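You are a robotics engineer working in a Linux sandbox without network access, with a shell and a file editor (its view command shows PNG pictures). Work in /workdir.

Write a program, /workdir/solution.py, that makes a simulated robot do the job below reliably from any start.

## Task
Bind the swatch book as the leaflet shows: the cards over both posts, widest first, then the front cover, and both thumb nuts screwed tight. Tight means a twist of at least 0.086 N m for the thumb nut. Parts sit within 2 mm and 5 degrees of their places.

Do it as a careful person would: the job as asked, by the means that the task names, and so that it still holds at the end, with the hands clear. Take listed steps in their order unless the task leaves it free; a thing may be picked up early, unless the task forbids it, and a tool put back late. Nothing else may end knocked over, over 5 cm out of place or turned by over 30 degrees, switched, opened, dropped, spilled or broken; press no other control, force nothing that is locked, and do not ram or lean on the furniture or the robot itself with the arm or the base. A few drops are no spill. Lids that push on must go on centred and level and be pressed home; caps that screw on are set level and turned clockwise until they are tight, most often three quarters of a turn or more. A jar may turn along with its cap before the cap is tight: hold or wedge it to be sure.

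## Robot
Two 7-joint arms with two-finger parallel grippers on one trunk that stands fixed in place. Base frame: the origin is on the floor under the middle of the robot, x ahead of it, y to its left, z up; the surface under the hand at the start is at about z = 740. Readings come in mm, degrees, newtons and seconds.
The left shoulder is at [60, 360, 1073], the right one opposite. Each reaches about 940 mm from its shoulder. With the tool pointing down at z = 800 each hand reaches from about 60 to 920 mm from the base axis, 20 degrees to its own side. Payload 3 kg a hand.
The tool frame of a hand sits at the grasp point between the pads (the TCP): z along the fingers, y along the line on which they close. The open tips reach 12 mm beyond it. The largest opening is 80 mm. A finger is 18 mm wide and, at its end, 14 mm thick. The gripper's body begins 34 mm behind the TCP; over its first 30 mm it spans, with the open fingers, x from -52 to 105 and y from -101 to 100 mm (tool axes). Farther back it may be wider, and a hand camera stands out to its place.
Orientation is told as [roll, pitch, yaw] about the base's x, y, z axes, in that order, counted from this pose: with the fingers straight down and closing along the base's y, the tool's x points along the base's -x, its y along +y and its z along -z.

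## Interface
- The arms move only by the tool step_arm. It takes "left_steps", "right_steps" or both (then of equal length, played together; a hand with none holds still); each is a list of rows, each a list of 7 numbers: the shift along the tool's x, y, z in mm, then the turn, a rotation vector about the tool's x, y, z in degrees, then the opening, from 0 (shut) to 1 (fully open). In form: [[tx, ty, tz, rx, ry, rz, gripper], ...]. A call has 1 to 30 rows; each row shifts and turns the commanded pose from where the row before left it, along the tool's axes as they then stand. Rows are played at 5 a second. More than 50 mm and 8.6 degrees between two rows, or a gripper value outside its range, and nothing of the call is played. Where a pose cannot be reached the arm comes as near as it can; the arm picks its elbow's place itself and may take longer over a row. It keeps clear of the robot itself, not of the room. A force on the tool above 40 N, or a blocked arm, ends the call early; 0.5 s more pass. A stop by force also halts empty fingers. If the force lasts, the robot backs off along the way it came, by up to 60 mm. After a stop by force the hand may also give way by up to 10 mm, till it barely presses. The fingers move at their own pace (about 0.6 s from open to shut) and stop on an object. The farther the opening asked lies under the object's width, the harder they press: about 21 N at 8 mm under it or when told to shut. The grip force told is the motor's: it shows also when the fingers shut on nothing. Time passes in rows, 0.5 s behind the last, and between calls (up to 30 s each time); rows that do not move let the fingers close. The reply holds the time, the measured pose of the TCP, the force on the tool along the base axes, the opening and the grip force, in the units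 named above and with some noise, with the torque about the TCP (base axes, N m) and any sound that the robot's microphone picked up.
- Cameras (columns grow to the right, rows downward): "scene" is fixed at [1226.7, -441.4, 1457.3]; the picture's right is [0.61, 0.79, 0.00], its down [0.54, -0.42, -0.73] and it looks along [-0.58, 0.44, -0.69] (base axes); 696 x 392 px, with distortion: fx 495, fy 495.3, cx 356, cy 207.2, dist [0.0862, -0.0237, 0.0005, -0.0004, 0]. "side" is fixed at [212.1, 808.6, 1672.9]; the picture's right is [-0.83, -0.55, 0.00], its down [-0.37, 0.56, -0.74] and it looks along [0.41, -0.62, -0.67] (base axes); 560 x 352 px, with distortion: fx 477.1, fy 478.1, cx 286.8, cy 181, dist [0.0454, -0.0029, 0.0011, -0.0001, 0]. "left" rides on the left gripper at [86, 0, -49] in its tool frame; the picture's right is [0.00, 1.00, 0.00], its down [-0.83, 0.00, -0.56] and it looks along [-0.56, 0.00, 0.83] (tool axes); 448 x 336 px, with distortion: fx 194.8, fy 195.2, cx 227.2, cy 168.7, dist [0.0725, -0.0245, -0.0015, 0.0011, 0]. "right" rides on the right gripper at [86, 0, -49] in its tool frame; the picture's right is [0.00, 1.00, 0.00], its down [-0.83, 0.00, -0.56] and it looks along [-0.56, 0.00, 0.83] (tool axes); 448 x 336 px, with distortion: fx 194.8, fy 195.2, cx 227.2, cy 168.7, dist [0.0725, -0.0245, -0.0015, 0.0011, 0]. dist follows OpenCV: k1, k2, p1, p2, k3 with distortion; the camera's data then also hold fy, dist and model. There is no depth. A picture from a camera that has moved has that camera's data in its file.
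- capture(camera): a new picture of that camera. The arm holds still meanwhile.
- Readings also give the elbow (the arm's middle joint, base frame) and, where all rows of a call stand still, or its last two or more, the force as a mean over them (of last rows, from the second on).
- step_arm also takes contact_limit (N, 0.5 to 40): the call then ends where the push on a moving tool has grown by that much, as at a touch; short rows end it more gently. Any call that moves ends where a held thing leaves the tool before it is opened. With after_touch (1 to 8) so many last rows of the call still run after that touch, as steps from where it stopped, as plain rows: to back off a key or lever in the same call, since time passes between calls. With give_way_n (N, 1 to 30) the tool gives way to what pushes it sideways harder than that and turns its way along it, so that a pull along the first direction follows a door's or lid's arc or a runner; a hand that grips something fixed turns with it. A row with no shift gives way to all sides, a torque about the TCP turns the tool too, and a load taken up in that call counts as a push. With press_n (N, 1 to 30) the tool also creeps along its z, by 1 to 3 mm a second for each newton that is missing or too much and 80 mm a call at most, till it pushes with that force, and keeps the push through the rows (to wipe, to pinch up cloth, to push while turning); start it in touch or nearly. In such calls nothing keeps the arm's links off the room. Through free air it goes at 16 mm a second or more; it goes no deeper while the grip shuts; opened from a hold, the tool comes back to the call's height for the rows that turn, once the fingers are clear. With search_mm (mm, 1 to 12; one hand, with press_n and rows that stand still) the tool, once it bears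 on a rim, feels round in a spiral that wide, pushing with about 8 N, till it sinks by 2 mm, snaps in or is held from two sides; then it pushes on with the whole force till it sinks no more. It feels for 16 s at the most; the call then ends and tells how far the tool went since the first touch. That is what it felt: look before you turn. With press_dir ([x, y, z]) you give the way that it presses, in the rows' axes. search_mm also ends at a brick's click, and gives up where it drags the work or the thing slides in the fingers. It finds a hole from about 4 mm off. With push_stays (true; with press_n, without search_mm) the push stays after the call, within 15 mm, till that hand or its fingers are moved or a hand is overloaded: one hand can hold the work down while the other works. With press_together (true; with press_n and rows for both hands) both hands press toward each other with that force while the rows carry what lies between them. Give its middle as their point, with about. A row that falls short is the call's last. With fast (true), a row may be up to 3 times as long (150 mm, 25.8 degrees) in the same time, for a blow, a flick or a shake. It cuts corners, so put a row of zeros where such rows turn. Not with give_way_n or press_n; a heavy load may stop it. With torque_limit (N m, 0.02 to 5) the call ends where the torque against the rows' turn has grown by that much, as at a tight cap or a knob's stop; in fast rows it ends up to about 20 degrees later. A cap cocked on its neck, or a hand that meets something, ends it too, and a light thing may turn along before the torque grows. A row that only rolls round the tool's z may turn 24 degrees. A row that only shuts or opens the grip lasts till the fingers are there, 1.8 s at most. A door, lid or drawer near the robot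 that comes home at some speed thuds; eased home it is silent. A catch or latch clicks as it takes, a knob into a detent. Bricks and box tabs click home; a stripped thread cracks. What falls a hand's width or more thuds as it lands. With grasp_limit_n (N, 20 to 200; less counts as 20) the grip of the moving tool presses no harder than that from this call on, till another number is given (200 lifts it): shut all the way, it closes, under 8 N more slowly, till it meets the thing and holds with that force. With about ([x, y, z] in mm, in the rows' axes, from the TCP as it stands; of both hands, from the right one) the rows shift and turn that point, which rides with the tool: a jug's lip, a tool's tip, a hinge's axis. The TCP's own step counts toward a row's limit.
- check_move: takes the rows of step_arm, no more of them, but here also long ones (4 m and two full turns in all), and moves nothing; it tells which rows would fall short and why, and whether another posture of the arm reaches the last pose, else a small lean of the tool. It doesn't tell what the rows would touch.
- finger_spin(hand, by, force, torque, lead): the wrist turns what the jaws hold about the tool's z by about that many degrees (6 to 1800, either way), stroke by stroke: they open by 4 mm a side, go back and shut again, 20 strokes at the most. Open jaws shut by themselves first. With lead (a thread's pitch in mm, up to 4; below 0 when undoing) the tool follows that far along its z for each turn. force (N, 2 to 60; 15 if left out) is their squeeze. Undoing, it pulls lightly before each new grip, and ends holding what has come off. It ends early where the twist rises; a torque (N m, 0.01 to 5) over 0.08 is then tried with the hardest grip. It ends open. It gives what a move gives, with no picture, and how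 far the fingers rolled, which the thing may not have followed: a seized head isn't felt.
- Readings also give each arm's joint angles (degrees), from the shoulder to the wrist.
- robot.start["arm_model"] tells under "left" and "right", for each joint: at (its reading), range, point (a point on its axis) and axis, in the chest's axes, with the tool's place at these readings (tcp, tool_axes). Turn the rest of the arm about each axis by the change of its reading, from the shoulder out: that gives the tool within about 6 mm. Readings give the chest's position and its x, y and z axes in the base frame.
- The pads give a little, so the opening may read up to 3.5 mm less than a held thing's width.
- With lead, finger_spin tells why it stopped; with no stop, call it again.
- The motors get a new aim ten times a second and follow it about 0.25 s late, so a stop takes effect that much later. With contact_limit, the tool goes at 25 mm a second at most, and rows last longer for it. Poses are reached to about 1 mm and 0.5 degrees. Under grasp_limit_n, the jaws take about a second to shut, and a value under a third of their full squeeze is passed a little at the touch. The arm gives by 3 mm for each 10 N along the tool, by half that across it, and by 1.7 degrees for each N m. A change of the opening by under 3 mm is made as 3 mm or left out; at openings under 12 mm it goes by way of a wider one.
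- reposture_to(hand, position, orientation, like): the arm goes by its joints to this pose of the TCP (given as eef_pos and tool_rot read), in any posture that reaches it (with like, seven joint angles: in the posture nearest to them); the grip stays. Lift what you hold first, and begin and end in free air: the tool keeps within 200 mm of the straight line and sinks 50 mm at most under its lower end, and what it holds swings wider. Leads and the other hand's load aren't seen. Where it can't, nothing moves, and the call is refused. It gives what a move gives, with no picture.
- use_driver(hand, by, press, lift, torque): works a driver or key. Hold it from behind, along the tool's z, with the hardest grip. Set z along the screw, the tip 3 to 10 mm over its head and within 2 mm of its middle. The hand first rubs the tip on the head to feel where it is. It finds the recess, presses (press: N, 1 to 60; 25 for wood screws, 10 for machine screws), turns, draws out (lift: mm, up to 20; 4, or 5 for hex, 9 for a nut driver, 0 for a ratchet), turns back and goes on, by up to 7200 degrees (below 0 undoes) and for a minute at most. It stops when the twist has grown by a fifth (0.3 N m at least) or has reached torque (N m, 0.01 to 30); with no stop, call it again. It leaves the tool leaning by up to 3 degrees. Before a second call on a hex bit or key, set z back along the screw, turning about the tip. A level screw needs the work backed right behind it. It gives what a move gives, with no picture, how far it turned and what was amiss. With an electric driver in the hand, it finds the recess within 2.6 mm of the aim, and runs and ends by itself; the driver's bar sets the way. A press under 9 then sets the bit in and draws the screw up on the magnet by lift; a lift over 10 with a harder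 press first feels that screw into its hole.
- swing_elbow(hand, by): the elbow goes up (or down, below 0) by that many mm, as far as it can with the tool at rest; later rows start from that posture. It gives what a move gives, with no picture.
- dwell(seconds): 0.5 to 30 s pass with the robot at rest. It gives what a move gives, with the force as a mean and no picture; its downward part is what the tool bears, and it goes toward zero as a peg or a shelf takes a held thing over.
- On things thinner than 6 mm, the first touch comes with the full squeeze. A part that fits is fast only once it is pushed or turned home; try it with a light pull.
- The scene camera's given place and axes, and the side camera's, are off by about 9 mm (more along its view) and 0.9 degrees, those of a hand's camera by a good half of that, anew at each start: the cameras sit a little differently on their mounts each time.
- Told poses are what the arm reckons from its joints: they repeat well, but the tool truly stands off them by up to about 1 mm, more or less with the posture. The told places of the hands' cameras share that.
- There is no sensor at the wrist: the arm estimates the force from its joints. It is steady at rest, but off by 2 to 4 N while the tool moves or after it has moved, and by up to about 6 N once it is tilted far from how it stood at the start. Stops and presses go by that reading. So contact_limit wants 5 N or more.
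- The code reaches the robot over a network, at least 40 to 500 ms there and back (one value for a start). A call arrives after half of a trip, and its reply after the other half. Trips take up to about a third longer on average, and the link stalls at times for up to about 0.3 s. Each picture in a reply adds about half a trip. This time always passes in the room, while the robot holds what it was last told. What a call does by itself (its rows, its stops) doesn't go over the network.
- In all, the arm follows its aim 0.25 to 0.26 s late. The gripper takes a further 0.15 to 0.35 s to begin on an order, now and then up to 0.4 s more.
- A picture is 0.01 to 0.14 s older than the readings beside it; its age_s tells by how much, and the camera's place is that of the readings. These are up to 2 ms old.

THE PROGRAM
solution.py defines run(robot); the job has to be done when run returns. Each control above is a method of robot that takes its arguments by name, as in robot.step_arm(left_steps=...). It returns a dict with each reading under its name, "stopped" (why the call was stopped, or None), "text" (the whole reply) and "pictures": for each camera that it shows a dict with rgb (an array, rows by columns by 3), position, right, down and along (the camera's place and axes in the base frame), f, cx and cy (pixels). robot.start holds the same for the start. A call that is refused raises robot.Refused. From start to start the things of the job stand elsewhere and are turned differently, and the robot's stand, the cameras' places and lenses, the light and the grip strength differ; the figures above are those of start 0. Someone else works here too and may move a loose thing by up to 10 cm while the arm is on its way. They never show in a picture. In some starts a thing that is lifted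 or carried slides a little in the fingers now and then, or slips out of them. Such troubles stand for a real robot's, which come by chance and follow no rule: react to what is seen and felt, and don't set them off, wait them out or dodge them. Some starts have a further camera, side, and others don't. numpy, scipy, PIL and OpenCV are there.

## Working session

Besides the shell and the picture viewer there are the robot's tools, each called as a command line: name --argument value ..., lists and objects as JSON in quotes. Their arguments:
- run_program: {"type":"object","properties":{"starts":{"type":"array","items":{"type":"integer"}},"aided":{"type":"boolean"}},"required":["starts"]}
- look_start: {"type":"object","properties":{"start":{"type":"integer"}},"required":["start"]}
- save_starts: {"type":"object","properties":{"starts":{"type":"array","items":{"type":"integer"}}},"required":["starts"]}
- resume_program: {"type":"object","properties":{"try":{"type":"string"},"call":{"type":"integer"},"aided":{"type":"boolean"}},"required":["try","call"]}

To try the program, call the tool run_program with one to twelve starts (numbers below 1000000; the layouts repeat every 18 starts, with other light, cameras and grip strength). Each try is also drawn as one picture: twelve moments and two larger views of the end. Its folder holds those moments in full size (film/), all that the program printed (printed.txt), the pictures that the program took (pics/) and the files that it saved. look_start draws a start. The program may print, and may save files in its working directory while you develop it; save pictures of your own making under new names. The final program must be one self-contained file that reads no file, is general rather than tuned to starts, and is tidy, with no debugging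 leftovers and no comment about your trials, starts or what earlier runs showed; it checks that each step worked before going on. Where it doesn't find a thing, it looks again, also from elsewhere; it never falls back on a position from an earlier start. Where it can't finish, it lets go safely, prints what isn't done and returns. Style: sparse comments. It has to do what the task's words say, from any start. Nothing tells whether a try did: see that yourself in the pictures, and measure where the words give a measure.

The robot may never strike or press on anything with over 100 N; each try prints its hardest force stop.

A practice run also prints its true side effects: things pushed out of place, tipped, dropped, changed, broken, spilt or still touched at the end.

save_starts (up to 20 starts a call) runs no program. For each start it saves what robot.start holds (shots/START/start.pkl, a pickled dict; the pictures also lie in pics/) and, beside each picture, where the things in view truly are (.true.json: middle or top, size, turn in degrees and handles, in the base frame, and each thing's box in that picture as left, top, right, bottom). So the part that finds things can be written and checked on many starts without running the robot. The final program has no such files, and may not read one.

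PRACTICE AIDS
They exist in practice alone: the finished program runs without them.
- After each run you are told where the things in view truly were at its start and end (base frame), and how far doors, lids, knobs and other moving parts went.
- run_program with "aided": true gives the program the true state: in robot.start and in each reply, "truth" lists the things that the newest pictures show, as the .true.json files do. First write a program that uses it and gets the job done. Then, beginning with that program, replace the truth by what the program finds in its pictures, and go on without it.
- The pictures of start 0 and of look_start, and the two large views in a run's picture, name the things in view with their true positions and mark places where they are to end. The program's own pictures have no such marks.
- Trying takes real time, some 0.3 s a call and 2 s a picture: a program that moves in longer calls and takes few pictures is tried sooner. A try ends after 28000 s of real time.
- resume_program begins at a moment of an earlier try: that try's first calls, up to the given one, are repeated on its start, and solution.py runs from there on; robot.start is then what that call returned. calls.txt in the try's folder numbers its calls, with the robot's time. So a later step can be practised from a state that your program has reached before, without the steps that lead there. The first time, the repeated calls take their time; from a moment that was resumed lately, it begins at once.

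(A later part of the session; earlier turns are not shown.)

```bash
cd /workdir; sed -n 1,340p dev/p_job.py
```

```text
# ---------------------------------------------------------------- grips

PALM = np.array([(x, y, -34) for x in np.linspace(-45, 100, 8) for y in np.linspace(-95, 95, 11)])
GRID = np.array([(u, v, 0) for u in np.linspace(-1, 1, 30) for v in np.linspace(-1, 1, 21)])
TURNING_LEAN = -16.0


def tip_depth(lean):
    return 12.2 * np.cos(np.radians(lean)) + 8.6 * abs(np.sin(np.radians(lean)))


@functools.lru_cache
def fingertips(inner, outer):
    """Points on the ends of both fingers, between two widths."""
    return np.array([[(x, side * y / 2, 12.2) for x in (-8.6, 0, 8.6) for y in np.linspace(inner, outer, 6)]
                     for side in (-1, 1)])


def card_hold(flip, lean, along, roll, bite):
    """The tool in a card's frame, for a grip across its long edges."""
    return turn(x=roll) @ turn(z=flip) @ hover((along, 0, tip_depth(lean) - bite), 0, lean)


def nut_hold(yaw, lean=TURNING_LEAN):
    """The tool relative to the top of a nut."""
    return hover((0, 0, tip_depth(lean) - 10 - 3 * np.cos(np.radians(lean))), yaw, lean) @ shift(z=-3)


def headroom(tool, ground):
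    """How far a hand that is open round a nut must rise from that pose to be clear."""
    tips, palm = apply(tool, fingertips(NUT_WIDTH, NUT_WIDTH + 40)).reshape(-1, 3), apply(tool, PALM)
    return max(0.0, (ground(tips, 1.5) + 0.5 - tips[:, 2]).max(), (ground(palm, 8) + 2 - palm[:, 2]).max())


def righting(nut, tool):
    """The cost and the lean at which a nut, gripped with the tool so turned, comes nearest to upright."""
    axis = nut.axis @ tool[:3, :3]
    return min((0.4 * np.degrees(np.arccos(np.clip(hover(UP, 0, lean)[2, :3] @ axis, -1, 1))) + 0.2 * abs(lean), lean)
               for lean in range(-16, 49, 8))


def resting(pose, width, ground):
    """How a card would lie on the ground under that pose."""
    points = GRID * [LENGTH / 2, width / 2, 0]
    plane = np.c_[points[:, :2], np.ones(len(points))]
    along, across, height = linprog(UP, -plane, -ground(apply(pose, points), 0), bounds=(None, None)).x
    roll, pitch = np.degrees(np.arcsin(np.clip([across, -along], -0.9, 0.9)))
    return shift(*pose[:2, 3], height + THICKNESS) @ turn(z=heading(pose)) @ turn(y=pitch) @ turn(x=roll)


def slide(card, edge, way, ground, posts):
    """The poses that a card passes when pushed at that edge, till it butts on something or a post may catch it."""
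    front = GRID[GRID @ edge == -1] * [LENGTH / 2, card.width / 2, 0] - THICKNESS * UP
    poses = [resting(card.pose, card.width, ground)]
    while len(poses) < 28:
        ahead = apply(poses[-1], front) + 4 * way
        caught = edge[0] and min(norm((hole - post)[:2]) for hole in holes(poses[-1], card.width) for post in posts) < 10
        if caught or (ground(ahead, 0) > ahead[:, 2] + 2).any():
            break
        poses.append(resting(shift(*4 * way) @ poses[-1], card.width, ground))
    return poses


def ease_of_grip(pose, width, ground):
    """How deep upright fingers get at the card's edges, less something for its tilt."""
    depths = []
    for along in (-30, 0, 30):
        there = pose @ shift(along)
        tips = apply(hover(there[:3, 3], heading(pose)), fingertips(width, width + 42)).reshape(-1, 3)
        depths.append(there[2, 3] - width / 2 * abs(pose[2, 1]) - ground(tips, 2).max())
    return min(max(depths), 6) - 0.1 * tilt(pose)


def cheapest(options, further_cost):
    """Of (cost, option) pairs, the one whose cost is least with the further cost added."""
    best = (np.inf, None)
    for cost, option in sorted(options, key=lambda entry: entry[0]):
        if cost >= best[0]:
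            break
        cost += further_cost(option)
        if cost < best[0]:
            best = (cost, option)
    return best


# ---------------------------------------------------------------- the job

VANTAGES = (((676, 190, 250), 0), ((600, 70, 200), 15), ((700, 300, 190), 15), ((560, 250, 300), 5))


class Binder:
    def __init__(self, robot):
        self.arms = [Arm(robot, side) for side in ("left", "right")]
        self.vantages = itertools.cycle(VANTAGES)
        self.mat = TABLE + MAT[2]
        self.book = None
        self.cards, self.nuts, self.risers = [], [], []
        self.stack, self.fastened, self.snags = [], [], []

    def bring(self, arm, pose, opening=80):
        for each in self.arms:
            if each is not arm or arm.elbow_swing() > 100:
                each.park()
        pose = arm.within_reach(pose, 6)
        arm.go(*arm.route(pose, self.mat + 60), opening=opening)
        if norm((arm.pose - pose)[:3, 3]) > 2 or norm(turn_of(inverse(pose) @ arm.pose)) > 0.8:
            arm.aim = arm.pose
            arm.go(pose)

    def look_from(self, arm, pose, opening=80):
        self.bring(arm, pose, opening)
        return arm.look()

    def look_down(self, arm, point, height):
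        yaw = arm.bearing(point)
        return self.look_from(arm, hover((*point[:2], self.mat + height), yaw, 12))

    def ground(self, without):
        """A function that gives the height of whatever lies under points."""
        boxes = [(self.book @ shift(*MAT_MIDDLE, -BACK_THICKNESS), MAT[:2]), (self.book, CRADLE)]
        boxes += [(shift(*post), (6, 6)) for post in holes(self.book, BACK_WIDTH, POST_HEIGHT)]
        boxes += [(shift(z=-THICKNESS) @ riser, RISER[:2]) for riser in self.risers]
        boxes += [(shift(*snag), (8, 8)) for snag in self.snags]
        boxes += [(part.pose, (part.length, part.width))
                  for part in self.cards + self.nuts + self.stack + self.fastened
                  if part is not without and part.trust > 0.75]
        frames = np.array([inverse(pose)[:2] for pose, _ in boxes])
        tops, halves = np.array([pose[2, 3] for pose, _ in boxes]), np.array([size for _, size in boxes]) / 2

        def height(points, margin):
            local = np.einsum("bij,pj->pbi", frames[..., :3], points) + frames[..., 3]
            return np.where((abs(local) < halves + margin).all(2), tops, self.mat - MAT[2]).max(1)
        return height

    def let_go(self):
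        """Sets down whatever is held and lifts the hands."""
        for arm in self.arms:
            part = arm.load
            if part:
                if arm.gap > part.width - 5.5:
                    drop = (arm.pose @ inverse(arm.hold))[2, 3] - self.mat
                    arm.move(shift(z=-drop) @ arm.aim, step=2, contact_limit=6)
                arm.release()
            if arm.pose[2, 3] < self.mat + 70:
                arm.move(shift(z=self.mat + 80 - arm.pose[2, 3]) @ arm.aim, step=12)
            if part:
                part.pose = shift(*part.pose[:2, 3], self.mat + NUT_HEIGHT) @ turn(z=heading(part.pose))
                part.lost = True

    # ------------------------------------------------------------ finding things

    def overview(self):
        (x, y, height), lean = next(self.vantages)
        return [self.look_from(arm, hover((x, y * arm.sign, TABLE + height), 0, lean)) for arm in self.arms]

    def find_book(self):
        views = self.overview()
        found = [spot_back_cover(view, self.mat + BACK_THICKNESS) for view in views]
        found = [pose for pose in found if pose is not None]
        if not found:
            raise Trouble("the back cover was not found")
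        for arm in reversed(self.arms):
            self.measure_book(arm, found[0][:3, 3])
        self.mat = self.book[2, 3] - BACK_THICKNESS
        self.take_stock(views)
        self.risers = [card.pose for card in self.cards if card.trust > 0.75]

    def measure_book(self, arm, middle):
        """Looks at the back cover from several sides, which also tells how the hand's camera sits and sees colour."""
        sightings, book = [], None
        for y, height, yaw, lean in ((0, 75, -70, -5), (0, 100, 0, 0), (20, 75, 80, 25), (20, 52, 95, 25)):
            view = self.look_from(arm, hover(middle + [0, y * arm.sign, height], yaw * arm.sign, lean))
            pose = spot_back_cover(view, middle[2])
            if pose is not None:
                book = pose if book is None or pose[:3, 0] @ book[:3, 0] > 0 else pose @ turn(z=180)
                sightings.append(back_cover_edges(view, book))
        book, share = calibrate(arm, sightings, book) if len(sightings) >= 3 else (None, 0)
        log('calibrated', arm.side, len(sightings), round(share, 2), book is not None and fmt(book), (inverse(arm.told_mount) @ arm.mount)[:3, 3])  #DEV
        if share < 0.8:
            arm.mount = arm.told_mount
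            raise Trouble("the back cover could not be measured")
        view = sightings[-1][0]
        mat = np.median(view.colours_at(apply(book, rim(BACK_WIDTH, 30))), 0)
        arm.balance = arm.balance * mat.mean() / mat
        self.book = arm.book = with_holes_ahead(view, book, BACK_WIDTH, POST_HEIGHT * 0.7)
        self.stack = [Part(self.book, LENGTH, BACK_WIDTH, face_colour(view, book, BACK_WIDTH))]

    def take_stock(self, views):
        cards, nuts = [], []
        for view in views:
            centre = np.r_[view.tool[:2, 3], self.mat]
            cards += spot_cards(view, centre + UP * (RISER[2] + THICKNESS), 340)
            nuts += self.loose_nuts(view, centre + UP * NUT_HEIGHT, 340)
        self.note(self.cards, [card for card in cards if apart(card.pose, self.book) > 25], 22)
        self.note(self.nuts, nuts, 14)
        log('stock', [(fmt(c.pose), round(c.width), round(float(c.trust), 2)) for c in self.cards + self.nuts])  #DEV

    def note(self, known, seen, spacing):
        for part in sorted(seen, key=lambda part: -part.trust):
            if near_mat(self.book, part.pose) and all(apart(part.pose, other.pose) > spacing for other in known):
                known.append(part)

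    def loose_nuts(self, view, centre, half, least=0.45):
        eye = view.camera[:3, 3]
        return [nut for nut in spot_nuts(view, centre, half, least)
                if all(norm(np.cross(unit(nut.top - eye), other.top - eye)) > 10 for other in self.fastened)]

    def side_views(self, arm, top):
        above = shift(*top[:2], max(top[2] + 26, self.mat + 56))
        return [self.look_from(arm, above @ nut_hold(arm.bearing(top) + side), 60) for side in (-42, 42)]

    def follow_book(self, arm):
        """Looks at the top of the stack; if it has moved with the mat, takes all places anew and says so."""
        before = self.over_posts(arm, self.stack[-1].width, (len(self.stack) - 1) * THICKNESS)
        top = Part(before, LENGTH, self.stack[-1].width, self.stack[-1].colour, measured=True)
        view = self.look_down(arm, before[:3, 3], 130)
        if not refind(view, top):
            raise Trouble("the book was lost from sight")
        level = shift(*top.pose[:2, 3], before[2, 3]) @ turn(z=heading(top.pose))
        now = fit_card(view, level, top.width, (10, 10, 0.02, 0.02, 0.02, 10, 0.02))[0]
        turned = (heading(now) - heading(before) + 90) % 180 - 90
        log('book', apart(now, before), turned)  #DEV
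        if apart(now, before) + abs(turned) < 3:
            return False
        moved = shift(*now[:2, 3]) @ turn(z=turned) @ shift(*-before[:2, 3])
        self.book = moved @ self.book
        for each in self.arms:
            each.book = moved @ each.book
        for part in self.cards + self.nuts + self.stack + self.fastened:
            part.pose = moved @ part.pose
        self.risers = [moved @ riser for riser in self.risers]
        return True

    # ------------------------------------------------------------ cards

    def over_posts(self, arm, width, height, tip=0.0, pitch=0.0):
        return (arm.book @ shift(0, BACK_WIDTH / 2 - HOLE_INSET, height) @ turn(tip, pitch)
                @ shift(y=HOLE_INSET - width / 2))

    def threaded(self, arm, card, height):
        """Whether both holes are round their posts, and no higher than that."""
        off = holes(card.pose, card.width) - holes(arm.book, BACK_WIDTH, height)
        log('threaded?', off.round(1).tolist())  #DEV
        return np.linalg.norm(off[:, :2], axis=1).max() < 3 and off[:, 2].max() < 0

    def seated(self, arm, card):
        return self.threaded(arm, card, len(self.stack) * THICKNESS + 2.2)

    def free_risers(self, card):
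        """Poses for the card on the risers that are free, with costs; those near the book come first."""
        return [(40 + 0.1 * apart(riser, self.book) + abs(tip), riser @ turn(z=flip) @ turn(x=tip))
                for riser in self.risers for flip in (0, 180) for tip in (0, -5, 5)
                if all(apart(riser, other.pose) > 60 for other in self.cards if other.trust > 0.75 and not (
                    other is card and any(arm.load is card for arm in self.arms)))]

    def destinations(self, arm, card):
        return [(0.8 * abs(tip) + 2 * abs(pitch), self.over_posts(arm, card.width, POST_HEIGHT - 4.5, tip, pitch))
                for tip in (0, 2, 3.5, 5) for pitch in (0, -2, 2)] + self.free_risers(card)

    def shortfall(self, card, tool):
        """How far above that tool pose the fingers meet the stack."""
        tips = apply(tool, fingertips(card.width, card.width + 12))[..., 2].min()
        return max(0.0, self.stack[-1].pose[2, 3] + 0.5 - tips) if apart(tool, self.book) < 70 else 0.0

    def best_goal(self, arm, card, hold, goals):
        return cheapest(goals, lambda goal: arm.strain(goal @ hold) + 100 * (self.shortfall(card, goal @ hold) > 4.8))

    def plan_card(self, card, present=None):
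        """The arm, tool pose and opening to grip the card with so that it can be brought on, and the grip's depth."""
        ground = self.ground(card)
        goals = {arm: self.destinations(arm, card) for arm in self.arms}
        bite = min(9.5, POST_HEIGHT - len(self.stack) * THICKNESS)
        pads = fingertips(card.width, card.width)
        ends = {play: fingertips(card.width + 3, card.width + play + 28).reshape(-1, 3) for play in (14, 7)}

        def lowered(option):
            _, play, *hold = option
            pose = card.pose @ card_hold(*hold, bite)
            tips = apply(pose, ends[play])
            pose = shift(z=max(0.0, (ground(tips, 1) + 0.6 - tips[:, 2]).max())) @ pose
            return pose, -apply(inverse(card.pose) @ pose, pads)[..., 2].min(1)

        def further_cost(option):
            arm, lean = option[0], option[3]
            pose, bites = lowered(option)
            palm, shallow = apply(pose, PALM), max(0.0, 6 - bites.min())
            cost = (arm.strain(pose) + 4 * max(0.0, (ground(palm, 8) + 2 - palm[:, 2]).max())
                    + 0.3 * (bite - bites.min()) + shallow * (shallow + 0.25 * abs(lean))
                    + 5 * max(0.0, bites.max() - 15) + 200 * (bites.min() < 1.2))
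            if cost > IMPOSSIBLE:
                return cost + IMPOSSIBLE
            return cost + self.best_goal(arm, card, inverse(card.pose) @ pose, goals[arm])[0]
        slope = np.degrees(np.arcsin(card.pose[2, 1]))
        rolls = (0, 2.5, -2.5, 4.5, -4.5) if abs(slope) < 3.5 else (0, 5, -5, -slope, -0.7 * slope, -0.4 * slope)
        options = [(0.1 * abs(lean - 24) + 0.05 * abs(along - 20) + 0.7 * abs(roll) + 0.5 * (14 - play)
                    + 3 * (arm is not present), (arm, play, flip, lean, along, roll))
                   for arm, play, flip, lean, along, roll in itertools.product(
                       self.arms, ends, (0, 180), (-10, 0, 8, 16, 24, 30, 35), (-30, -10, 5, 20, 30, 38), rolls)]
        t0 = time.time()  #DEV
        cost, option = cheapest(options, further_cost)
        log('plan', round(cost, 1), option[0].side, option[1:], lowered(option)[1], round(time.time() - t0, 1))  #DEV
        if cost > IMPOSSIBLE:
            return None
        pose, bites = lowered(option)
        return option[0], shift(z=-1.2 * (bites.min() < 5)) @ pose, card.width + option[1], bites.min()

    def pushes(self, card):
        """Yields ways to push the card at an edge: cost, arm, first and last tool pose, and the card's last pose."""
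        ground, half = self.ground(card), np.array([LENGTH / 2, card.width / 2, 0])
        for edge in RING[::6].round():
            way = -unit(card.pose[:3, :3] @ edge * [1, 1, 0])
            poses = slide(card, edge, way, ground, holes(self.book, BACK_WIDTH))
            ease = ndimage.minimum_filter1d([ease_of_grip(pose, card.width, ground) for pose in poses], 3)
            for offset, quarter, lean in itertools.product((-10, 0, 10), range(4), (-16, -8, 0, 12, 24, 32)):
                touched = np.array([apply(pose, edge * half + offset * np.cross(UP, edge)) for pose in poses])
                tool = hover((0, 0, 0), heading(card.pose) + 90 * quarter, lean)
                tips = apply(tool, fingertips(0, 28)).reshape(-1, 3)
                lead = tips @ (way - 0.5 * UP)
                nose = tips[lead > lead.max() - 0.3].mean(0)
                hand = np.vstack([tips, apply(tool, PALM)]) - nose
                path = np.vstack([touched[0] - 8 * way, touched[1:]]) * [1, 1, 0]
                level = 0.9 + np.maximum.accumulate([(ground(hand + point, 1.5) - hand[:, 2]).max() for point in path])
                costs = 0.14 * np.arange(len(path)) - ease + 20 * (np.minimum.accumulate(touched[:, 2]) < level + 1.2)
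                costs[0] = IMPOSSIBLE
                best = costs.argmin()
                first, last = (shift(*point + level[best] * UP - nose) @ tool for point in path[[0, best]])
                for arm in self.arms:
                    cost = costs[best] + 0.05 * abs(offset) + 0.02 * abs(lean) + 0.3 * (arm.strain(first) + arm.strain(last))
                    yield cost, arm, first, last, poses[best]

    def push_free(self, card):
        """Pushes a card that cannot be gripped to where it can."""
        t0 = time.time()  #DEV
        cost, arm, first, last, pose = min(self.pushes(card), key=lambda push: push[0])
        log('drag', fmt(card.pose), '->', fmt(pose), round(cost, 1), arm.side, fmt(first @ DOWNWARD), round(time.time() - t0, 1))  #DEV
        card.lost, card.misses = True, 0
        self.bring(arm, shift(z=30) @ first, 0)
        arm.move(first, step=3, contact_limit=8)
```

```bash
cd /workdir; sed -n 340,700p dev/p_job.py; cat dev/p_dev.py dev/p_fault.py
```

```text
        arm.move(first, step=3, contact_limit=8)
        for lift in (0, 0.6, 1.2):
            if not arm.move(shift(z=lift) @ arm.aim, shift(z=lift) @ last, step=3, contact_limit=10):
                break
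        arm.go(shift(*5 * unit((first - last)[:3, 3]) + UP) @ arm.aim)
        arm.rise(45)
        card.pose = pose

    def search(self, card):
        """Looks for the card from high over its last place, then from elsewhere."""
        arm = min(self.arms, key=lambda arm: norm(card.pose[:3, 3] - arm.shoulder))
        card.lost = not (refind(self.look_down(arm, card.pose[:3, 3], 150), card)
                         or any(refind(view, card) for _ in range(2) for view in self.overview()))
        if card.lost:
            self.doubt(card)

    def doubt(self, card):
        """A card that was seen from near by is sought again from the middle of the mat; others are forgotten."""
        if card.measured and card.trust > 0.8:
            card.pose, card.lost, card.trust = self.book, True, card.trust - 0.2
        else:
            self.cards.remove(card)

    def reach_card(self, width):
        """Brings a hand over the card of that width; returns the card and the plan for gripping it."""
        arm, seen = None, None
        for _ in range(12):
            likely = [card for card in self.cards if abs(card.width - width) < (1 if card.measured else 9)]
            card = min(likely, key=lambda card: abs(card.width - width) - 25 * card.trust, default=None)
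            if card is None:
                self.take_stock(self.overview())
                continue
            if card.lost:
                self.search(card)
                continue
            plan = self.plan_card(card, arm)
            if plan is None:
                self.doubt(card)
                continue
            if card is seen and plan[0] is arm and apart(plan[1], arm.pose) < 45 and plan[1][:3, 1] @ arm.pose[:3, 1] > 0.9:
                return card, plan
            arm, seen = plan[0], None
            card.lost = not refind(self.look_from(arm, shift(z=50) @ plan[1]), card)
            if not card.lost:
                known = min(WIDTHS, key=lambda known: abs(known - card.width))
                card.width = known if abs(known - card.width) < 2.5 else card.width
                card.measured, card.trust, seen = True, 1.1, card
        raise Trouble("it was not found within reach")

    def held_card(self, arm):
        """Measures how the card lies in the fingers; returns the view."""
        card, view = arm.load, arm.look()
        card.pose, _, share = fit_card(view, arm.pose @ inverse(arm.hold), card.width, (2, 2, 3, 3, 5, 2, 0.02))
        log('held', round(share, 2), fmt(card.pose), 'slid', fmt(arm.hold @ inverse(arm.pose) @ card.pose))  #DEV
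        if arm.gap < card.width - 5.5 or (share < 0.6 and not refind(view, card)):
            raise Trouble("the card slipped")
        arm.hold = inverse(card.pose) @ arm.pose
        return view

    def thread_card(self, arm):
        """Lowers the held card over both posts; tells whether that worked."""
        card = arm.load
        for offset in ((0, 0), (0, 0), (0, 0), (1.4, 0), (-1.4, 0), (0, 1.4), (0, -1.4)):
            cost, goal = self.best_goal(arm, card, arm.hold, self.destinations(arm, card))
            if cost > IMPOSSIBLE or apart(goal, arm.book) > 40:
                return False
            goal = shift(*offset) @ goal @ arm.hold
            if apart(goal, arm.pose) > 15:
                arm.go(*arm.route(shift(z=22) @ goal, arm.aim[2, 3]))
            else:
                arm.settle(shift(z=11) @ goal)
                arm.move(shift(z=self.shortfall(card, goal) - 11) @ arm.aim, step=2, contact_limit=6)
                view = self.held_card(arm)
                if self.threaded(arm, card, POST_HEIGHT + 1.5):
                    if posts_show(view, arm.book):
                        return True
                    arm.rise(22)
                    return False
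                arm.go(shift(z=22) @ goal, step=6)
            self.held_card(arm)
        return False

    def set_aside(self, arm):
        cost, goal = self.best_goal(arm, arm.load, arm.hold, self.free_risers(arm.load))
        if cost > IMPOSSIBLE:
            raise Trouble("there is no place for the card")
        goal = goal @ arm.hold
        arm.go(*arm.route(shift(z=25) @ goal, arm.aim[2, 3]))
        arm.move(shift(z=0.5) @ goal, step=3, contact_limit=6)
        arm.release()
        arm.rise(40)

    def bind_card(self, width):
        for _ in range(4):
            card, (arm, pose, opening, bite) = self.reach_card(width)
            if not self.seated(arm, card):
                if bite < 1.2 + 4 * abs(card.pose[2, 1]) or card.misses > 1:
                    self.push_free(card)
                    continue
                self.pick(arm, card, pose, opening)
                arm.rise(max(self.mat + 47 - card.pose[2, 3], 14) + LENGTH / 2 * abs(card.pose[2, 0]))
                self.held_card(arm)
                if not self.thread_card(arm):
                    at_book = apart(card.pose, self.book) < 40
                    self.set_aside(arm)
                    if at_book:
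                        self.follow_book(arm)
                    continue
                arm.release()
                arm.rise(35)
                card.pose = self.over_posts(arm, width, len(self.stack) * THICKNESS)
                if not (refind(arm.look(), card) and self.seated(arm, card)):
                    continue
            card.pose = self.over_posts(arm, width, len(self.stack) * THICKNESS)
            self.cards.remove(card)
            self.stack.append(card)
            return
        raise Trouble("it did not go over the posts")

    def pick(self, arm, part, pose, opening):
        self.bring(arm, shift(z=45) @ pose, opening)
        arm.settle(shift(z=18) @ pose)
        arm.move(shift(z=-18) @ arm.aim, step=3, contact_limit=9)
        part.misses += 1
        if arm.pose[2, 3] > pose[2, 3] + 3:
            self.snags += list(apply(arm.pose, fingertips(opening + 18, opening + 18).mean(1)))
            raise Trouble("something is in the way of the fingers")
        arm.grasp(part)
        part.misses, self.snags = 0, []

    # ------------------------------------------------------------ nuts

    def plan_nut(self, nut, post, present=None):
        """The arm and the tool pose to grip the nut with, so that it can be set on the post or else righted."""
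        ground = self.ground(nut)

        def further_cost(option):
            arm, hold = option
            lift = headroom(nut.pose @ hold, ground)
            cost = arm.strain(nut.pose @ hold) + 4 * lift + 20 * max(0.0, lift - 5) + 100 * abs(hold[:3, 1] @ nut.axis)
            if nut.tipped():
                return cost + righting(nut, hold)[0]
            seat = shift(*post + (NUT_HEIGHT - NUT_SINK) * UP) @ hold
            return cost + min(60.0, arm.strain(seat) + 10 * headroom(seat, ground))
        options = [(0.02 * norm(post - arm.shoulder) + 0.03 * abs(yaw) + 0.1 * abs(lean - TURNING_LEAN)
                    + 15 * (arm is not present), (arm, nut_hold(arm.bearing(post) + yaw, lean)))
                   for arm in self.arms for yaw in range(-135, 136, 15) for lean in (TURNING_LEAN, -8, 0, 15, 28)]
        cost, (arm, hold) = cheapest(options, further_cost)
        log('plan nut', round(cost, 1), arm.side, fmt(hold @ DOWNWARD), round(headroom(nut.pose @ hold, ground), 1), nut.axis)  #DEV
        if cost > IMPOSSIBLE:
            return None, None
        return arm, shift(z=min(7.0, headroom(nut.pose @ hold, ground))) @ nut.pose @ hold

    def reach_nut(self, post):
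        """Finds the loose nut nearest to the post and measures it; returns it with the arm and tool pose for it."""
        for _ in range(10):
            if not self.nuts:
                self.take_stock(self.overview())
                continue
            nut = min(self.nuts, key=lambda nut: norm(nut.top - post))
            self.nuts.remove(nut)
            arm = self.plan_nut(nut, post)[0]
            if arm is None:
                continue
            view, seen = self.look_down(arm, nut.top, 110), []
            levels = [np.r_[nut.top[:2], self.mat + NUT_HEIGHT + step] for step in (0, 11, 22)]
            self.note(seen, [other for level in levels for other in self.loose_nuts(view, level, 120, 0.3)], 19)
            guess = min((other.top for other in seen), key=lambda top: norm(top - nut.top), default=nut.top)
            nut = find_nut(self.side_views(arm, guess), guess)
            if nut:
                self.nuts = [nut] + [other for other in self.nuts if apart(other.pose, nut.pose) > 19]
                chosen, pose = self.plan_nut(nut, post, arm)
                if chosen is arm:
                    return nut, arm, pose
        raise Trouble("no loose nut was found within reach")

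    def right_nut(self, arm):
        """Sets the held nut down on the open mat, turned toward upright as far as the hand can lean."""
        nut, ground = arm.load, self.ground(arm.load)
        lean, middle = righting(nut, arm.pose)[1], apply(inverse(arm.hold), -NUT_HEIGHT / 2 * UP)
        goals = []
        for along, across, yaw in itertools.product((-70, -35, 0, 35, 70), (-100, -135), range(-135, 136, 15)):
            spot = np.r_[apply(self.book, (along, across, 0))[:2], self.mat + NUT_HEIGHT]
            goal = hover(spot, arm.bearing(spot) + yaw, lean) @ shift(*-middle)
            lift = headroom(goal, ground)
            crowded = any(norm((other.top - spot)[:2]) < 55 for other in self.nuts if other is not nut)
            goals.append((arm.strain(goal) + 4 * lift + 0.02 * abs(yaw) + 50 * crowded, shift(z=lift) @ goal))
        goal = min(goals, key=lambda entry: entry[0])[1]
        log('right nut', nut.axis, lean, fmt(goal @ DOWNWARD), round(min(g[0] for g in goals), 1))  #DEV
        arm.go(*arm.route(shift(z=25) @ goal, self.mat + 75))
        arm.move(goal, step=3, contact_limit=8)
        arm.release()
        arm.rise(45)
        nut.pose, nut.axis = shift(*nut.top[:2], self.mat + NUT_HEIGHT), UP

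    def held_nut(self, arm):
        """Measures how deep the nut sits in the fingers; returns its top."""
        guess, view = (arm.pose @ inverse(arm.hold))[:3, 3], arm.look()
        fit = best_of(fit_brass([view], guess + height * UP, NUT_SHAPE, (0.15, 0.15, 5)) for height in (0, -4, -8, 3))
        log('held nut', fit.top, round(fit.share, 2))  #DEV
        if arm.gap < NUT_WIDTH - 5.5:
            raise Trouble("the nut slipped")
        if fit.share > 0.42:
            arm.hold = shift(z=guess[2] - fit.top[2]) @ arm.hold
        return (arm.pose @ inverse(arm.hold))[:3, 3]

    def seat_nut(self, arm, height):
        """Feels for the post until the held nut has sunk to that height, and lets go: a seated nut would lift the book."""
        for radius in (3, 5):
            if self.held_nut(arm)[2] > height + 2:
                arm.move(rest=3, press_n=5, search_mm=radius, press_dir=arm.downward())
                arm.aim = arm.pose
            else:
                break
        arm.release()
        arm.rise(25)

    def set_nut(self, turner, post):
        nut, arm, pose = self.reach_nut(post)
        if nut.caps(post):
            return
        seat = shift(*apply(arm.book @ inverse(turner.book), post) + (NUT_HEIGHT - NUT_SINK) * UP)
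        self.pick(arm, nut, pose, NUT_WIDTH + 12)
        arm.rise(max(seat[2, 3] + 19 - nut.top[2], 5))
        if nut.tipped() or arm.strain(seat @ arm.hold) > IMPOSSIBLE:
            self.right_nut(arm)
            return
        arm.go(*arm.route(shift(z=19) @ seat @ arm.hold, arm.aim[2, 3]))
        self.held_nut(arm)
        arm.settle(shift(z=10) @ seat @ arm.hold)
        arm.move(shift(z=-10.5) @ arm.aim, step=1.5, contact_limit=6)
        self.seat_nut(arm, seat[2, 3])

    def stroke(self, arm, top):
        """Grips the nut, turns it a quarter clockwise and goes back open; on a tight nut the pads slip."""
        def at(angle, press=0.0):
            return shift(*top - press * UP) @ nut_hold(arm.bearing(top) + angle)
        arm.move(opening=NUT_WIDTH - 8, rest=4, grasp_limit_n=SQUEEZE)
        if not NUT_WIDTH - 3.5 < arm.gap < NUT_WIDTH + 3:
            arm.move(opening=NUT_WIDTH + 12, rest=3)
            raise Trouble("the nut is not between the fingers")
        lag = arm.pose - arm.aim
        arm.move(*(at(angle, 1.0) for angle in np.linspace(37.5, -45, 12)), rest=0)
        arm.aim = shift(*np.clip(0.2 * (lag + arm.pose - arm.aim)[:2, 3], -0.25, 0.25)) @ arm.aim
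        arm.move(arm.aim, arm.aim, arm.aim, at(0), at(45), opening=NUT_WIDTH + 12, fast=True, swing=16, rest=0)

    def turn_nut(self, arm, top, lowest):
        """Screws the nut down toward the lowest height; tells whether it then withstands the testing twist."""
        start = shift(*top) @ nut_hold(arm.bearing(top) + 45)
        self.bring(arm, shift(z=25) @ start, NUT_WIDTH + 12)
        arm.settle(start)
        needed = max(3, int((top[2] - lowest) / PITCH * 4) + 6)
        for _ in range(min(needed, 18)):
            top = np.r_[top[:2], max(lowest, top[2] - PITCH / 4)]
            self.stroke(arm, top)
        tight = needed <= 18 and arm.meets_twist(TEST_TWIST)
        log('turned', needed, tight)  #DEV
        if tight:
            arm.settle(shift(*top) @ nut_hold(arm.bearing(top) + 45))
            self.stroke(arm, top)
        arm.rise(25)
        return tight

    def fasten_nut(self, end):
        arm = min(self.arms, key=lambda arm: norm(holes(self.book, BACK_WIDTH)[end] - arm.shoulder))
        tight = False
        for _ in range(9):
            post = holes(arm.book, BACK_WIDTH, POST_HEIGHT)[end]
            seated, lowest = post[2] + NUT_HEIGHT - NUT_SINK, self.stack[-1].pose[2, 3] + NUT_HEIGHT
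            views = self.side_views(arm, post + 4 * UP)
            nut = find_nut(views, post + 7 * UP)
            if nut is None or not nut.caps(post):
                self.note(self.nuts, [nut] if nut else [], 5)
                tip = fit_brass(views, post - UP, POST_SHAPE, (6, 6, 3))
                log('post', post, tip.top, round(tip.share, 2))  #DEV
                if nut is None and tip.share > 0.38 and norm(tip.top - post) < 4:
                    self.set_nut(arm, np.r_[tip.top[:2], post[2]])
                elif not self.follow_book(arm):
                    self.set_nut(arm, post)
            elif nut.top[2] > seated + 2.4:
                self.pick(arm, nut, nut.pose @ nut_hold(arm.bearing(post)), NUT_WIDTH + 12)
                self.seat_nut(arm, seated)
            elif tight and nut.top[2] < lowest + 1.6:
                self.nuts = [other for other in self.nuts if apart(other.pose, nut.pose) > 19]
                self.fastened.append(nut)
                return
            else:
                tight = self.turn_nut(arm, nut.top + np.clip(post - nut.top, -0.4, 0.4) * [1, 1, 0], lowest)
        raise Trouble("the nut did not get tight")

    # ------------------------------------------------------------ the whole

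    def attempt(self, step, *details):
        """Tries a step several times; returns the last trouble if it never worked."""
        for _ in range(6):
            try:
                log('==', step.__name__, details)  #DEV
                return step(*details)
            except (Trouble, self.arms[0].robot.Refused) as trouble:
                last = trouble
                log('TROUBLE', trouble); print('trouble', step.__name__, details, str(trouble)[:150])  #DEV
                self.let_go()
        return last

    def bind(self):
        steps = [("finding the back cover", self.find_book)]
        steps += [(f"the {width} mm card", self.bind_card, width) for width in WIDTHS[:-1]]
        steps += [("the front cover", self.bind_card, WIDTHS[-1]),
                  ("the first thumb nut", self.fasten_nut, 0), ("the second thumb nut", self.fasten_nut, 1)]
        for index, (_, *step) in enumerate(steps):
            trouble = self.attempt(*step)
            if trouble:
                print(f"Not done: {', '.join(name for name, *_ in steps[index:])} ({trouble}).")
                break
        else:
            print("The swatch book is bound.")
        for arm in self.arms:
            arm.park()


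def run(robot):
    try: return Binder(robot).bind()  #DEV
    finally: dump(robot)  #DEV
    Binder(robot).bind()
import pickle, time
np.set_printoptions(suppress=True, linewidth=200, precision=2)
KNOWN = ('t:', 'left_', 'right_', 'chest', 'left joints allow', 'right joints allow', 'truth')
LOG, DATA = [], []
def log(*a): LOG.append(' '.join(str(x) for x in a))
def fmt(p): return f"[{p[0,3]:.1f} {p[1,3]:.1f} {p[2,3]:.1f} h{heading(p):.1f} r{np.degrees(np.arcsin(p[2,1])):.1f} p{np.degrees(np.arcsin(-p[2,0])):.1f}]"
def log_move(a, goal, options):
    L = a.reply; h = a.side
    extra = [l for l in L['text'].split('\n') if not l.startswith(KNOWN)]
    log('   .', h[0], L['t'], L[h+'_eef_pos'], L[h+'_tool_rot'], 'e', (a.pose-goal)[:3, 3].round(1), 'F', L[h+'_contact_force'], 'g', L[h+'_finger_gap'], L[h+'_grasp_force'], 'E', np.round(L[h+'_elbow']).astype(int).tolist(), *extra)
def keep(a, reply):
    import sys
    f = sys._getframe(2)
    while f.f_code.co_name in ('look_from', '<listcomp>', '<genexpr>'): f = f.f_back
    DATA.append(dict(tag=f.f_code.co_name, side=a.side, pose=a.pose, gap=a.gap, pic=reply['pictures'][a.side], truth=reply.get('truth'), cal=(a.mount, a.balance, a.book)))
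    log('#', len(DATA)-1, DATA[-1]['tag'])
def dump(robot):
    open('log.txt', 'w').write('\n'.join(LOG)+'\n'); pickle.dump((robot.start, DATA), open('data.pkl', 'wb'))
_go = Arm.go; _drops = {}; _rng = np.random.default_rng(int(time.time()))
MAX_CARD, MAX_NUT = 1, 2
def _faulty(self, *poses, **o):
    if self.load and len(poses) > 4:
        key = (self.load.width, _end[0])
        if _drops.get(key, 0) < (MAX_NUT if self.load.width == NUT_WIDTH else MAX_CARD):
            _drops[key] = _drops.get(key, 0) + 1
            path = [self.aim, *poses]
            rows = [r for a, b in zip(path, poses) for r in self.rows(a, b, 20, 4) if norm(r) > 1]
            n = int(_rng.integers(2, len(rows) + 1)); n = min(n, 30)
            rows = [[*map(float, r), (self.opening if i < n - 2 else self.load.width + 5) / 80] for i, r in enumerate(rows[:n])]
            self.read(self.robot.step_arm(**{self.side + '_steps': rows})); self.aim = self.pose
            self.move(shift(z=15) @ self.aim, opening=self.load.width + 5); self.move(opening=self.load.width - 8, rest=3)
            t = [t for t in self.robot.capture(camera=self.side).get('truth', []) if abs(t['size'][1] - self.load.width) < 1.5]
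            t = sorted(t, key=lambda t: norm((t['centre'] - self.pose[:3, 3])[:2]))
            raise Trouble(f'INJECTED {[(x["centre"], x["yaw"], x["tilt"]) for x in t[:1]]}')
    return _go(self, *poses, **o)
Arm.go = _faulty
_end = [None]
class _Done(Exception): pass
def _skip(self, arm, top, lowest):
    start = shift(*top) @ nut_hold(arm.bearing(top) + 45)
    self.bring(arm, shift(z=25) @ start, NUT_WIDTH + 12); arm.settle(start); self.stroke(arm, top)
    log('PROBE loose', arm.meets_twist(TEST_TWIST), arm.reply['stopped']); arm.rise(25)
    self.fastened.append(Nut(top)); self.nuts = [n for n in self.nuts if norm(n.top - top) > 19]; raise _Done
print = lambda *a: log('PRINT', *a) if a[0] != 'trouble' else None
Binder.turn_nut = _skip
_fasten = Binder.fasten_nut
def fasten_nut(self, end):
    _end[0] = end
    try: _fasten(self, end)
    except _Done: pass
Binder.fasten_nut = fasten_nut
```

```bash
cd /workdir; cat dev/t_nut2.py; cat dev/t_run.py; cat dev/zoom.py
```

```text
from t_run import *
rng=np.random.default_rng(0)
for run in sys.argv[1:]:
    st,D=load(run); i=0; done=set(); ok=0; n=0; bores=[]; shares=[]
    while i<len(D)-1:
        if D[i]['tag']=='side_views' and D[i+1]['tag']=='side_views':
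            t=near(D[i],D[i]['pose'][:3,3],['nut']); v=[D[i]['view'],D[i+1]['view']]
            there=t is not None and norm((t['centre']-D[i]['pose'][:3,3])[:2])<15
            key=(tuple(t['centre']),t['tilt'],D[i]['side']) if there else (tuple((D[i]['pose'][:2,3]/20).round()),)
            if key not in done:
                done.add(key); LOG.clear(); t0=time.time()
                g=np.array(t['centre'])+6*UP+rng.normal(0,[3,3,5]) if there else np.r_[D[i]['pose'][:2,3],783]
                nut=find_nut(v,g); n+=1
                tl=nut and np.degrees(np.arccos(nut.axis[2]))
                if (not there and nut is None) or (there and nut and t['tilt']<2 and tl==0):
                    ok+=1
                    if nut: bores+= [float(l.split()[1]) for l in LOG if l.startswith('bore')]
                    else: shares+=[float(LOG[-1].split()[-1])]
                else: print(run[9:],i,there and (t['centre'],t['tilt']),'=>',nut and (nut.top-6*UP).round(),nut and round(tl),[l[:17] if l[0]=='t' else l for l in LOG if l[0]!='n'],round(time.time()-t0,1))
            i+=1
        i+=1
    print(run,ok,'/',n,'plain; min bore',min(bores,default=None),'max share on empty',max(shares,default=None))
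import sys; sys.path.insert(0,'/tmp')
from lib import *
import copy
def load(run):
    st,D=pickle.load(open(f'/workdir/runs/{run}/data.pkl','rb'))
    class A: pass
    for d in D:
        a=A(); a.pose=d['pose']; a.gap=d['gap']; a.mount,a.balance,a.book=d['cal']; d['view']=View(a,d['pic'])
    return st,D
def near(d,p,kind):
    ts=[t for t in d['truth'] or [] if any(k in t['name'] for k in kind)]
    return min(ts,key=lambda t:norm((t['centre']-p)[:2])) if ts else None
from t_run import *
# cols run:idx,idx[@x,y,z]  -> crops round the truth nut nearest the tool
cols=int(sys.argv[1]); ims=[]
for a in sys.argv[2:]:
    r,ids=a.split(':'); st,D=load(r)
    for i in map(int,ids.split(',')):
        d=D[i]; t=near(d,d['pose'][:3,3],['nut']); c=np.array(t['centre'],float) if t else d['pose'][:3,3]
        u,v=d['view'].project(c); M=np.array([[3.,0,150-3*u],[0,3,150-3*v]])
        im=cv2.warpAffine(np.ascontiguousarray(d['pic']['rgb'][...,::-1]),M,(300,300),flags=cv2.INTER_CUBIC)
        cv2.putText(im,f'{r[9:]}:{i} {d["tag"]}',(3,14),0,.45,(255,0,255),1)
        if t: cv2.putText(im,f'{c.astype(int).tolist()} tilt {t["tilt"]}',(3,292),0,.45,(255,0,255),1)
        ims.append(im)
while len(ims)%cols: ims.append(np.zeros_like(ims[0]))
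cv2.imwrite('/tmp/m.png',np.vstack([np.hstack(ims[i:i+cols]) for i in range(0,len(ims),cols)]))
```

run_program --starts '[46,47,48,49]' --aided true

```text
start 46: the program ran to its end; ended at 891 s after 404 calls; force stops 0; side effects: none; picture: runs/023_start46/film.png
truly, at the start (base frame, mm): purple swatch card middle [710.0, -255.0, 755.0], turned 0.0 degrees; orange swatch card middle [615.0, 245.0, 755.0], turned -90.0 degrees; green swatch card middle [805.0, 245.0, 755.0], turned -90.0 degrees; yellow swatch card middle [710.0, -345.0, 755.0], turned 0.0 degrees; red swatch card middle [710.0, -165.0, 755.0], turned 0.0 degrees; front cover middle [710.0, 245.0, 755.0], turned -90.0 degrees; thumb nut middle [625.0, 42.0, 752.0], turned -90.0 degrees; thumb nut middle [642.0, -28.0, 752.0], turned -70.0 degrees; swatch project board middle [710.0, -5.0, 747.0], turned -90.0 degrees; back cover middle [740.0, -5.0, 761.0], turned -90.0 degrees
truly, at the end (base frame, mm): purple swatch card middle [743.0, -5.0, 751.0], turned -90.0 degrees; orange swatch card middle [745.0, -5.0, 754.0], turned -90.0 degrees; green swatch card middle [748.0, -5.0, 757.0], turned -90.0 degrees; yellow swatch card middle [751.0, -5.0, 760.0], turned -90.0 degrees; red swatch card middle [753.0, -5.0, 763.0], turned -90.0 degrees; front cover middle [756.0, -5.0, 766.0], turned -90.0 degrees; thumb nut middle [760.0, 47.0, 774.0], turned -122.0 degrees; thumb nut middle [760.0, -57.0, 774.0], turned -103.0 degrees
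The swatch book is bound.

start 47: the program ran to its end; ended at 1170 s after 537 calls; force stops 0; side effects: none; picture: runs/023_start47/film.png
truly, at the start (base frame, mm): purple swatch card middle [760.0, -255.0, 755.0], turned 0.0 degrees; orange swatch card middle [665.0, 245.0, 755.0], turned -90.0 degrees; green swatch card middle [855.0, 245.0, 755.0], turned -90.0 degrees; yellow swatch card middle [760.0, -345.0, 755.0], turned 0.0 degrees; red swatch card middle [760.0, -165.0, 755.0], turned 0.0 degrees; front cover middle [760.0, 245.0, 755.0], turned -90.0 degrees; thumb nut middle [675.0, 42.0, 752.0], turned -90.0 degrees; thumb nut middle [677.0, -34.0, 752.0], turned -105.0 degrees; swatch project board middle [760.0, -5.0, 747.0], turned -90.0 degrees
truly, at the end (base frame, mm): purple swatch card middle [792.0, -6.0, 751.0], turned -90.0 degrees; orange swatch card middle [795.0, -6.0, 754.0], turned -90.0 degrees; green swatch card middle [798.0, -6.0, 757.0], turned -90.0 degrees; yellow swatch card middle [800.0, -6.0, 760.0], turned -90.0 degrees; red swatch card middle [803.0, -6.0, 763.0], turned -90.0 degrees; front cover middle [805.0, -6.0, 766.0], turned -90.0 degrees; thumb nut middle [810.0, -58.0, 774.0], turned -111.0 degrees; thumb nut middle [810.0, 46.0, 774.0], turned 176.0 degrees
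trouble bind_card (32,) the left arm was stopped: stopped in row 6 (left hand): the held thing left the tool; the commanded pose is now the measured one
trouble bind_card (32,) the left arm was stopped: stopped in row 11 (left hand): the held thing left the tool; the commanded pose is now the measured one
trouble fasten_nut (0,) the left arm was stopped: stopped in row 4 (left hand): the held thing left the tool; the commanded pose is now the measured one
trouble fasten_nut (0,) the left arm was stopped: stopped in row 5 (left hand): the held thing left the tool; the commanded pose is now the measured one
trouble fasten_nut (0,) the left arm was stopped: stopped in row 6 (left hand): the held thing left the tool; the commanded pose is now the measured one
trouble fasten_nut (0,) the left arm was stopped: stopped in row 6 (left hand): the held thing left the tool; the commanded pose is now the measured one
trouble fasten_nut (1,) the right arm was stopped: stopped in row 4 (right hand): the held thing left the tool; the commanded pose is now the measured one
The swatch book is bound.

start 48: the program ran to its end; ended at 1287 s after 527 calls; force stops 0; side effects: none; picture: runs/023_start48/film.png
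truly, at the start (base frame, mm): purple swatch card middle [710.0, -255.0, 755.0], turned 0.0 degrees; orange swatch card middle [615.0, 245.0, 755.0], turned -90.0 degrees; green swatch card middle [805.0, 245.0, 755.0], turned -90.0 degrees; yellow swatch card middle [710.0, -345.0, 755.0], turned 0.0 degrees; red swatch card middle [710.0, -165.0, 755.0], turned 0.0 degrees; front cover middle [710.0, 245.0, 755.0], turned -90.0 degrees; thumb nut middle [625.0, 42.0, 752.0], turned -90.0 degrees; thumb nut middle [625.0, -52.0, 752.0], turned -90.0 degrees; swatch project board middle [710.0, -5.0, 747.0], turned -90.0 degrees; back cover middle [740.0, -5.0, 761.0], turned -90.0 degrees
truly, at the end (base frame, mm): purple swatch card middle [743.0, -5.0, 751.0], turned -91.0 degrees; orange swatch card middle [746.0, -5.0, 754.0], turned -90.0 degrees; green swatch card middle [748.0, -5.0, 757.0], turned -90.0 degrees; yellow swatch card middle [750.0, -5.0, 760.0], turned -90.0 degrees; red swatch card middle [752.0, -5.0, 763.0], turned -90.0 degrees; front cover middle [756.0, -5.0, 766.0], turned -90.0 degrees; thumb nut middle [760.0, 47.0, 774.0], turned -105.0 degrees; thumb nut middle [760.0, -57.0, 774.0], turned -121.0 degrees
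trouble fasten_nut (0,) the nut did not get tight
The swatch book is bound.

start 49: the program ran to its end; ended at 983 s after 450 calls; force stops 0; side effects: none; picture: runs/023_start49/film.png
truly, at the start (base frame, mm): purple swatch card middle [710.0, -255.0, 755.0], turned 0.0 degrees; orange swatch card middle [615.0, 245.0, 755.0], turned -90.0 degrees; green swatch card middle [805.0, 245.0, 755.0], turned -90.0 degrees; yellow swatch card middle [710.0, -345.0, 755.0], turned 0.0 degrees; red swatch card middle [710.0, -165.0, 755.0], turned 0.0 degrees; front cover middle [710.0, 245.0, 755.0], turned -90.0 degrees; thumb nut middle [625.0, 42.0, 752.0], turned -90.0 degrees; thumb nut middle [632.0, -29.0, 752.0], turned 131.0 degrees; swatch project board middle [710.0, -5.0, 747.0], turned -90.0 degrees; back cover middle [740.0, -5.0, 761.0], turned -90.0 degrees
truly, at the end (base frame, mm): purple swatch card middle [743.0, -5.0, 751.0], turned -90.0 degrees; orange swatch card middle [745.0, -5.0, 754.0], turned -90.0 degrees; green swatch card middle [748.0, -6.0, 757.0], turned -91.0 degrees; yellow swatch card middle [750.0, -5.0, 760.0], turned -90.0 degrees; red swatch card middle [753.0, -5.0, 763.0], turned -90.0 degrees; front cover middle [756.0, -5.0, 766.0], turned -90.0 degrees; thumb nut middle [760.0, 46.0, 774.0], turned -115.0 degrees; thumb nut middle [760.0, -58.0, 774.0], turned 102.0 degrees
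trouble bind_card (58,) the right arm was stopped: stopped in row 10 (right hand): the held thing left the tool; the commanded pose is now the measured one
trouble fasten_nut (1,) the right arm was stopped: stopped in row 5 (right hand): the held thing left the tool; the commanded pose is now the measured one
The swatch book is bound.
```

```bash
cd /workdir; grep -c leant runs/023*/log.txt; awk '/== fasten_nut/{f=1} f' runs/023_start48/log.txt | grep -v '^   \.' | cut -c1-170 | head -120
```

```text
runs/023_start46/log.txt:0
runs/023_start47/log.txt:0
runs/023_start48/log.txt:0
runs/023_start49/log.txt:0
== fasten_nut (0,)
# 40 side_views
# 41 side_views
tipped? 0.09 0.19 [-0.41  0.91  0.  ]
nut [759.93  47.91 783.65] 0.09
post [759.92  47.38 775.98] [759.83  47.49 775.61] 0.67
plan nut 33.0 left [0.0 0.0 2.2 h-24.1 r0.0 p-0.0] 0.0 [0. 0. 1.]
# 42 look_down
# 43 side_views
# 44 side_views
tipped? 0.72 0.84 [ 0.1  -0.09  0.99]
nut [626.02  41.86 758.17] 0.84
bore 0.98
plan nut 20.7 left [0.0 0.0 2.2 h-39.1 r0.0 p-0.0] 0.0 [ 0.1  -0.09  0.99]
right nut [ 0.1  -0.09  0.99] -8 [640.1 30.5 765.6 h-89.7 r0.0 p-8.0] 1.2
# 45 side_views
# 46 side_views
tipped? 0.09 0.2 [-0.79 -0.23  0.57]
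nut [768.91  43.81 774.89] 0.2
post [759.92  47.38 775.98] [760.03  47.31 775.77] 0.64
plan nut 33.0 left [0.0 0.0 2.2 h-24.1 r0.0 p-0.0] 0.0 [0. 0. 1.]
# 47 look_down
# 48 side_views
# 49 side_views
tipped? 0.62 0.76 [-0.52  0.7   0.49]
nut [640.46  28.04 758.06] 0.76
bore 0.85
plan nut 32.1 left [-0.2 0.3 3.3 h-54.1 r0.0 p-8.0] 0.0 [-0.52  0.7   0.49]
right nut [-0.52  0.7   0.49] 48 [611.0 30.6 762.4 h13.7 r0.0 p48.0] 1.4
# 50 side_views
# 51 side_views
tipped? 0.15 0.17 [ 0.17 -0.98 -0.1 ]
nut [753.75  46.34 774.35] 0.15
post [759.92  47.38 775.98] [760.51  47.61 775.98] 0.67
plan nut 33.0 left [0.0 0.0 2.2 h-24.0 r0.0 p-0.0] 0.0 [0. 0. 1.]
# 52 look_down
# 53 side_views
# 54 side_views
tipped? 0.69 0.77 [ 0.07 -0.11  0.99]
nut [595.47  24.68 758.3 ] 0.69
bore 0.99
plan nut 18.1 left [0.0 0.0 2.2 h-24.0 r0.0 p-0.0] 0.0 [0. 0. 1.]
elbow 45.98349847838522
# 55 held_nut
held nut [760.75  47.67 802.33] 0.75
# 56 held_nut
held nut [760.81  46.85 783.35] 0.86
# 57 side_views
# 58 side_views
tipped? 0.78 0.74 [-0.05  0.03  1.  ]
nut [760.39  47.2  783.59] 0.78
bore 0.98
turned 26 False
# 59 side_views
# 60 side_views
nut [760.04  46.52 780.59] 0.84
bore 0.98
turned 9 False
# 61 side_views
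# 62 side_views
tipped? 0.79 0.75 [-0.77  0.46  0.44]
nut [760.85  46.11 779.21] 0.79
bore 0.97
turned 3 False
# 63 side_views
# 64 side_views
nut [760.56  46.59 779.38] 0.83
bore 0.99
turned 3 False
# 65 side_views
# 66 side_views
tipped? 0.7 0.7 [-0.76  0.47  0.44]
nut [760.61  46.93 779.28] 0.7
bore 0.98
turned 3 False
# 67 side_views
# 68 side_views
tipped? 0.78 0.78 [-0.8   0.41  0.44]
nut [760.6   46.99 779.41] 0.78
bore 0.97
turned 3 False
TROUBLE the nut did not get tight
== fasten_nut (0,)
# 69 side_views
# 70 side_views
nut [760.5   46.89 779.47] 0.85
bore 0.98
turned 4 True
# 71 side_views
# 72 side_views
tipped? 0.77 0.79 [-0.78  0.43  0.45]
nut [760.78  46.47 779.4 ] 0.77
bore 0.98
== fasten_nut (1,)
# 73 side_views
# 74 side_views
tipped? 0.09 0.2 [ 0.77 -0.39  0.51]
nut [767.89 -53.8  768.26] 0.2
post [760.3  -56.8  775.99] [759.24 -56.66 775.3 ] 0.59
plan nut 33.0 right [0.0 0.0 2.2 h23.4 r0.0 p-0.0] 0.0 [0. 0. 1.]
# 75 look_down
# 76 side_views
# 77 side_views
nut [625.14 -51.89 758.06] 0.85
bore 0.99
plan nut 18.0 right [0.0 0.0 2.2 h23.4 r0.0 p-0.0] 0.0 [0. 0. 1.]
# 78 held_nut
held nut [758.96 -56.52 802.91] 1.0
# 79 held_nut
held nut [759.11 -55.82 787.29] 0.69
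# 80 held_nut
held nut [759.6  -57.04 783.96] 0.96
# 81 side_views
# 82 side_views
tipped? 0.79 0.8 [-0.06 -0.02  1.  ]
nut [759.94 -56.77 783.67] 0.79
bore 0.99
turned 27 False
# 83 side_views
# 84 side_views
```

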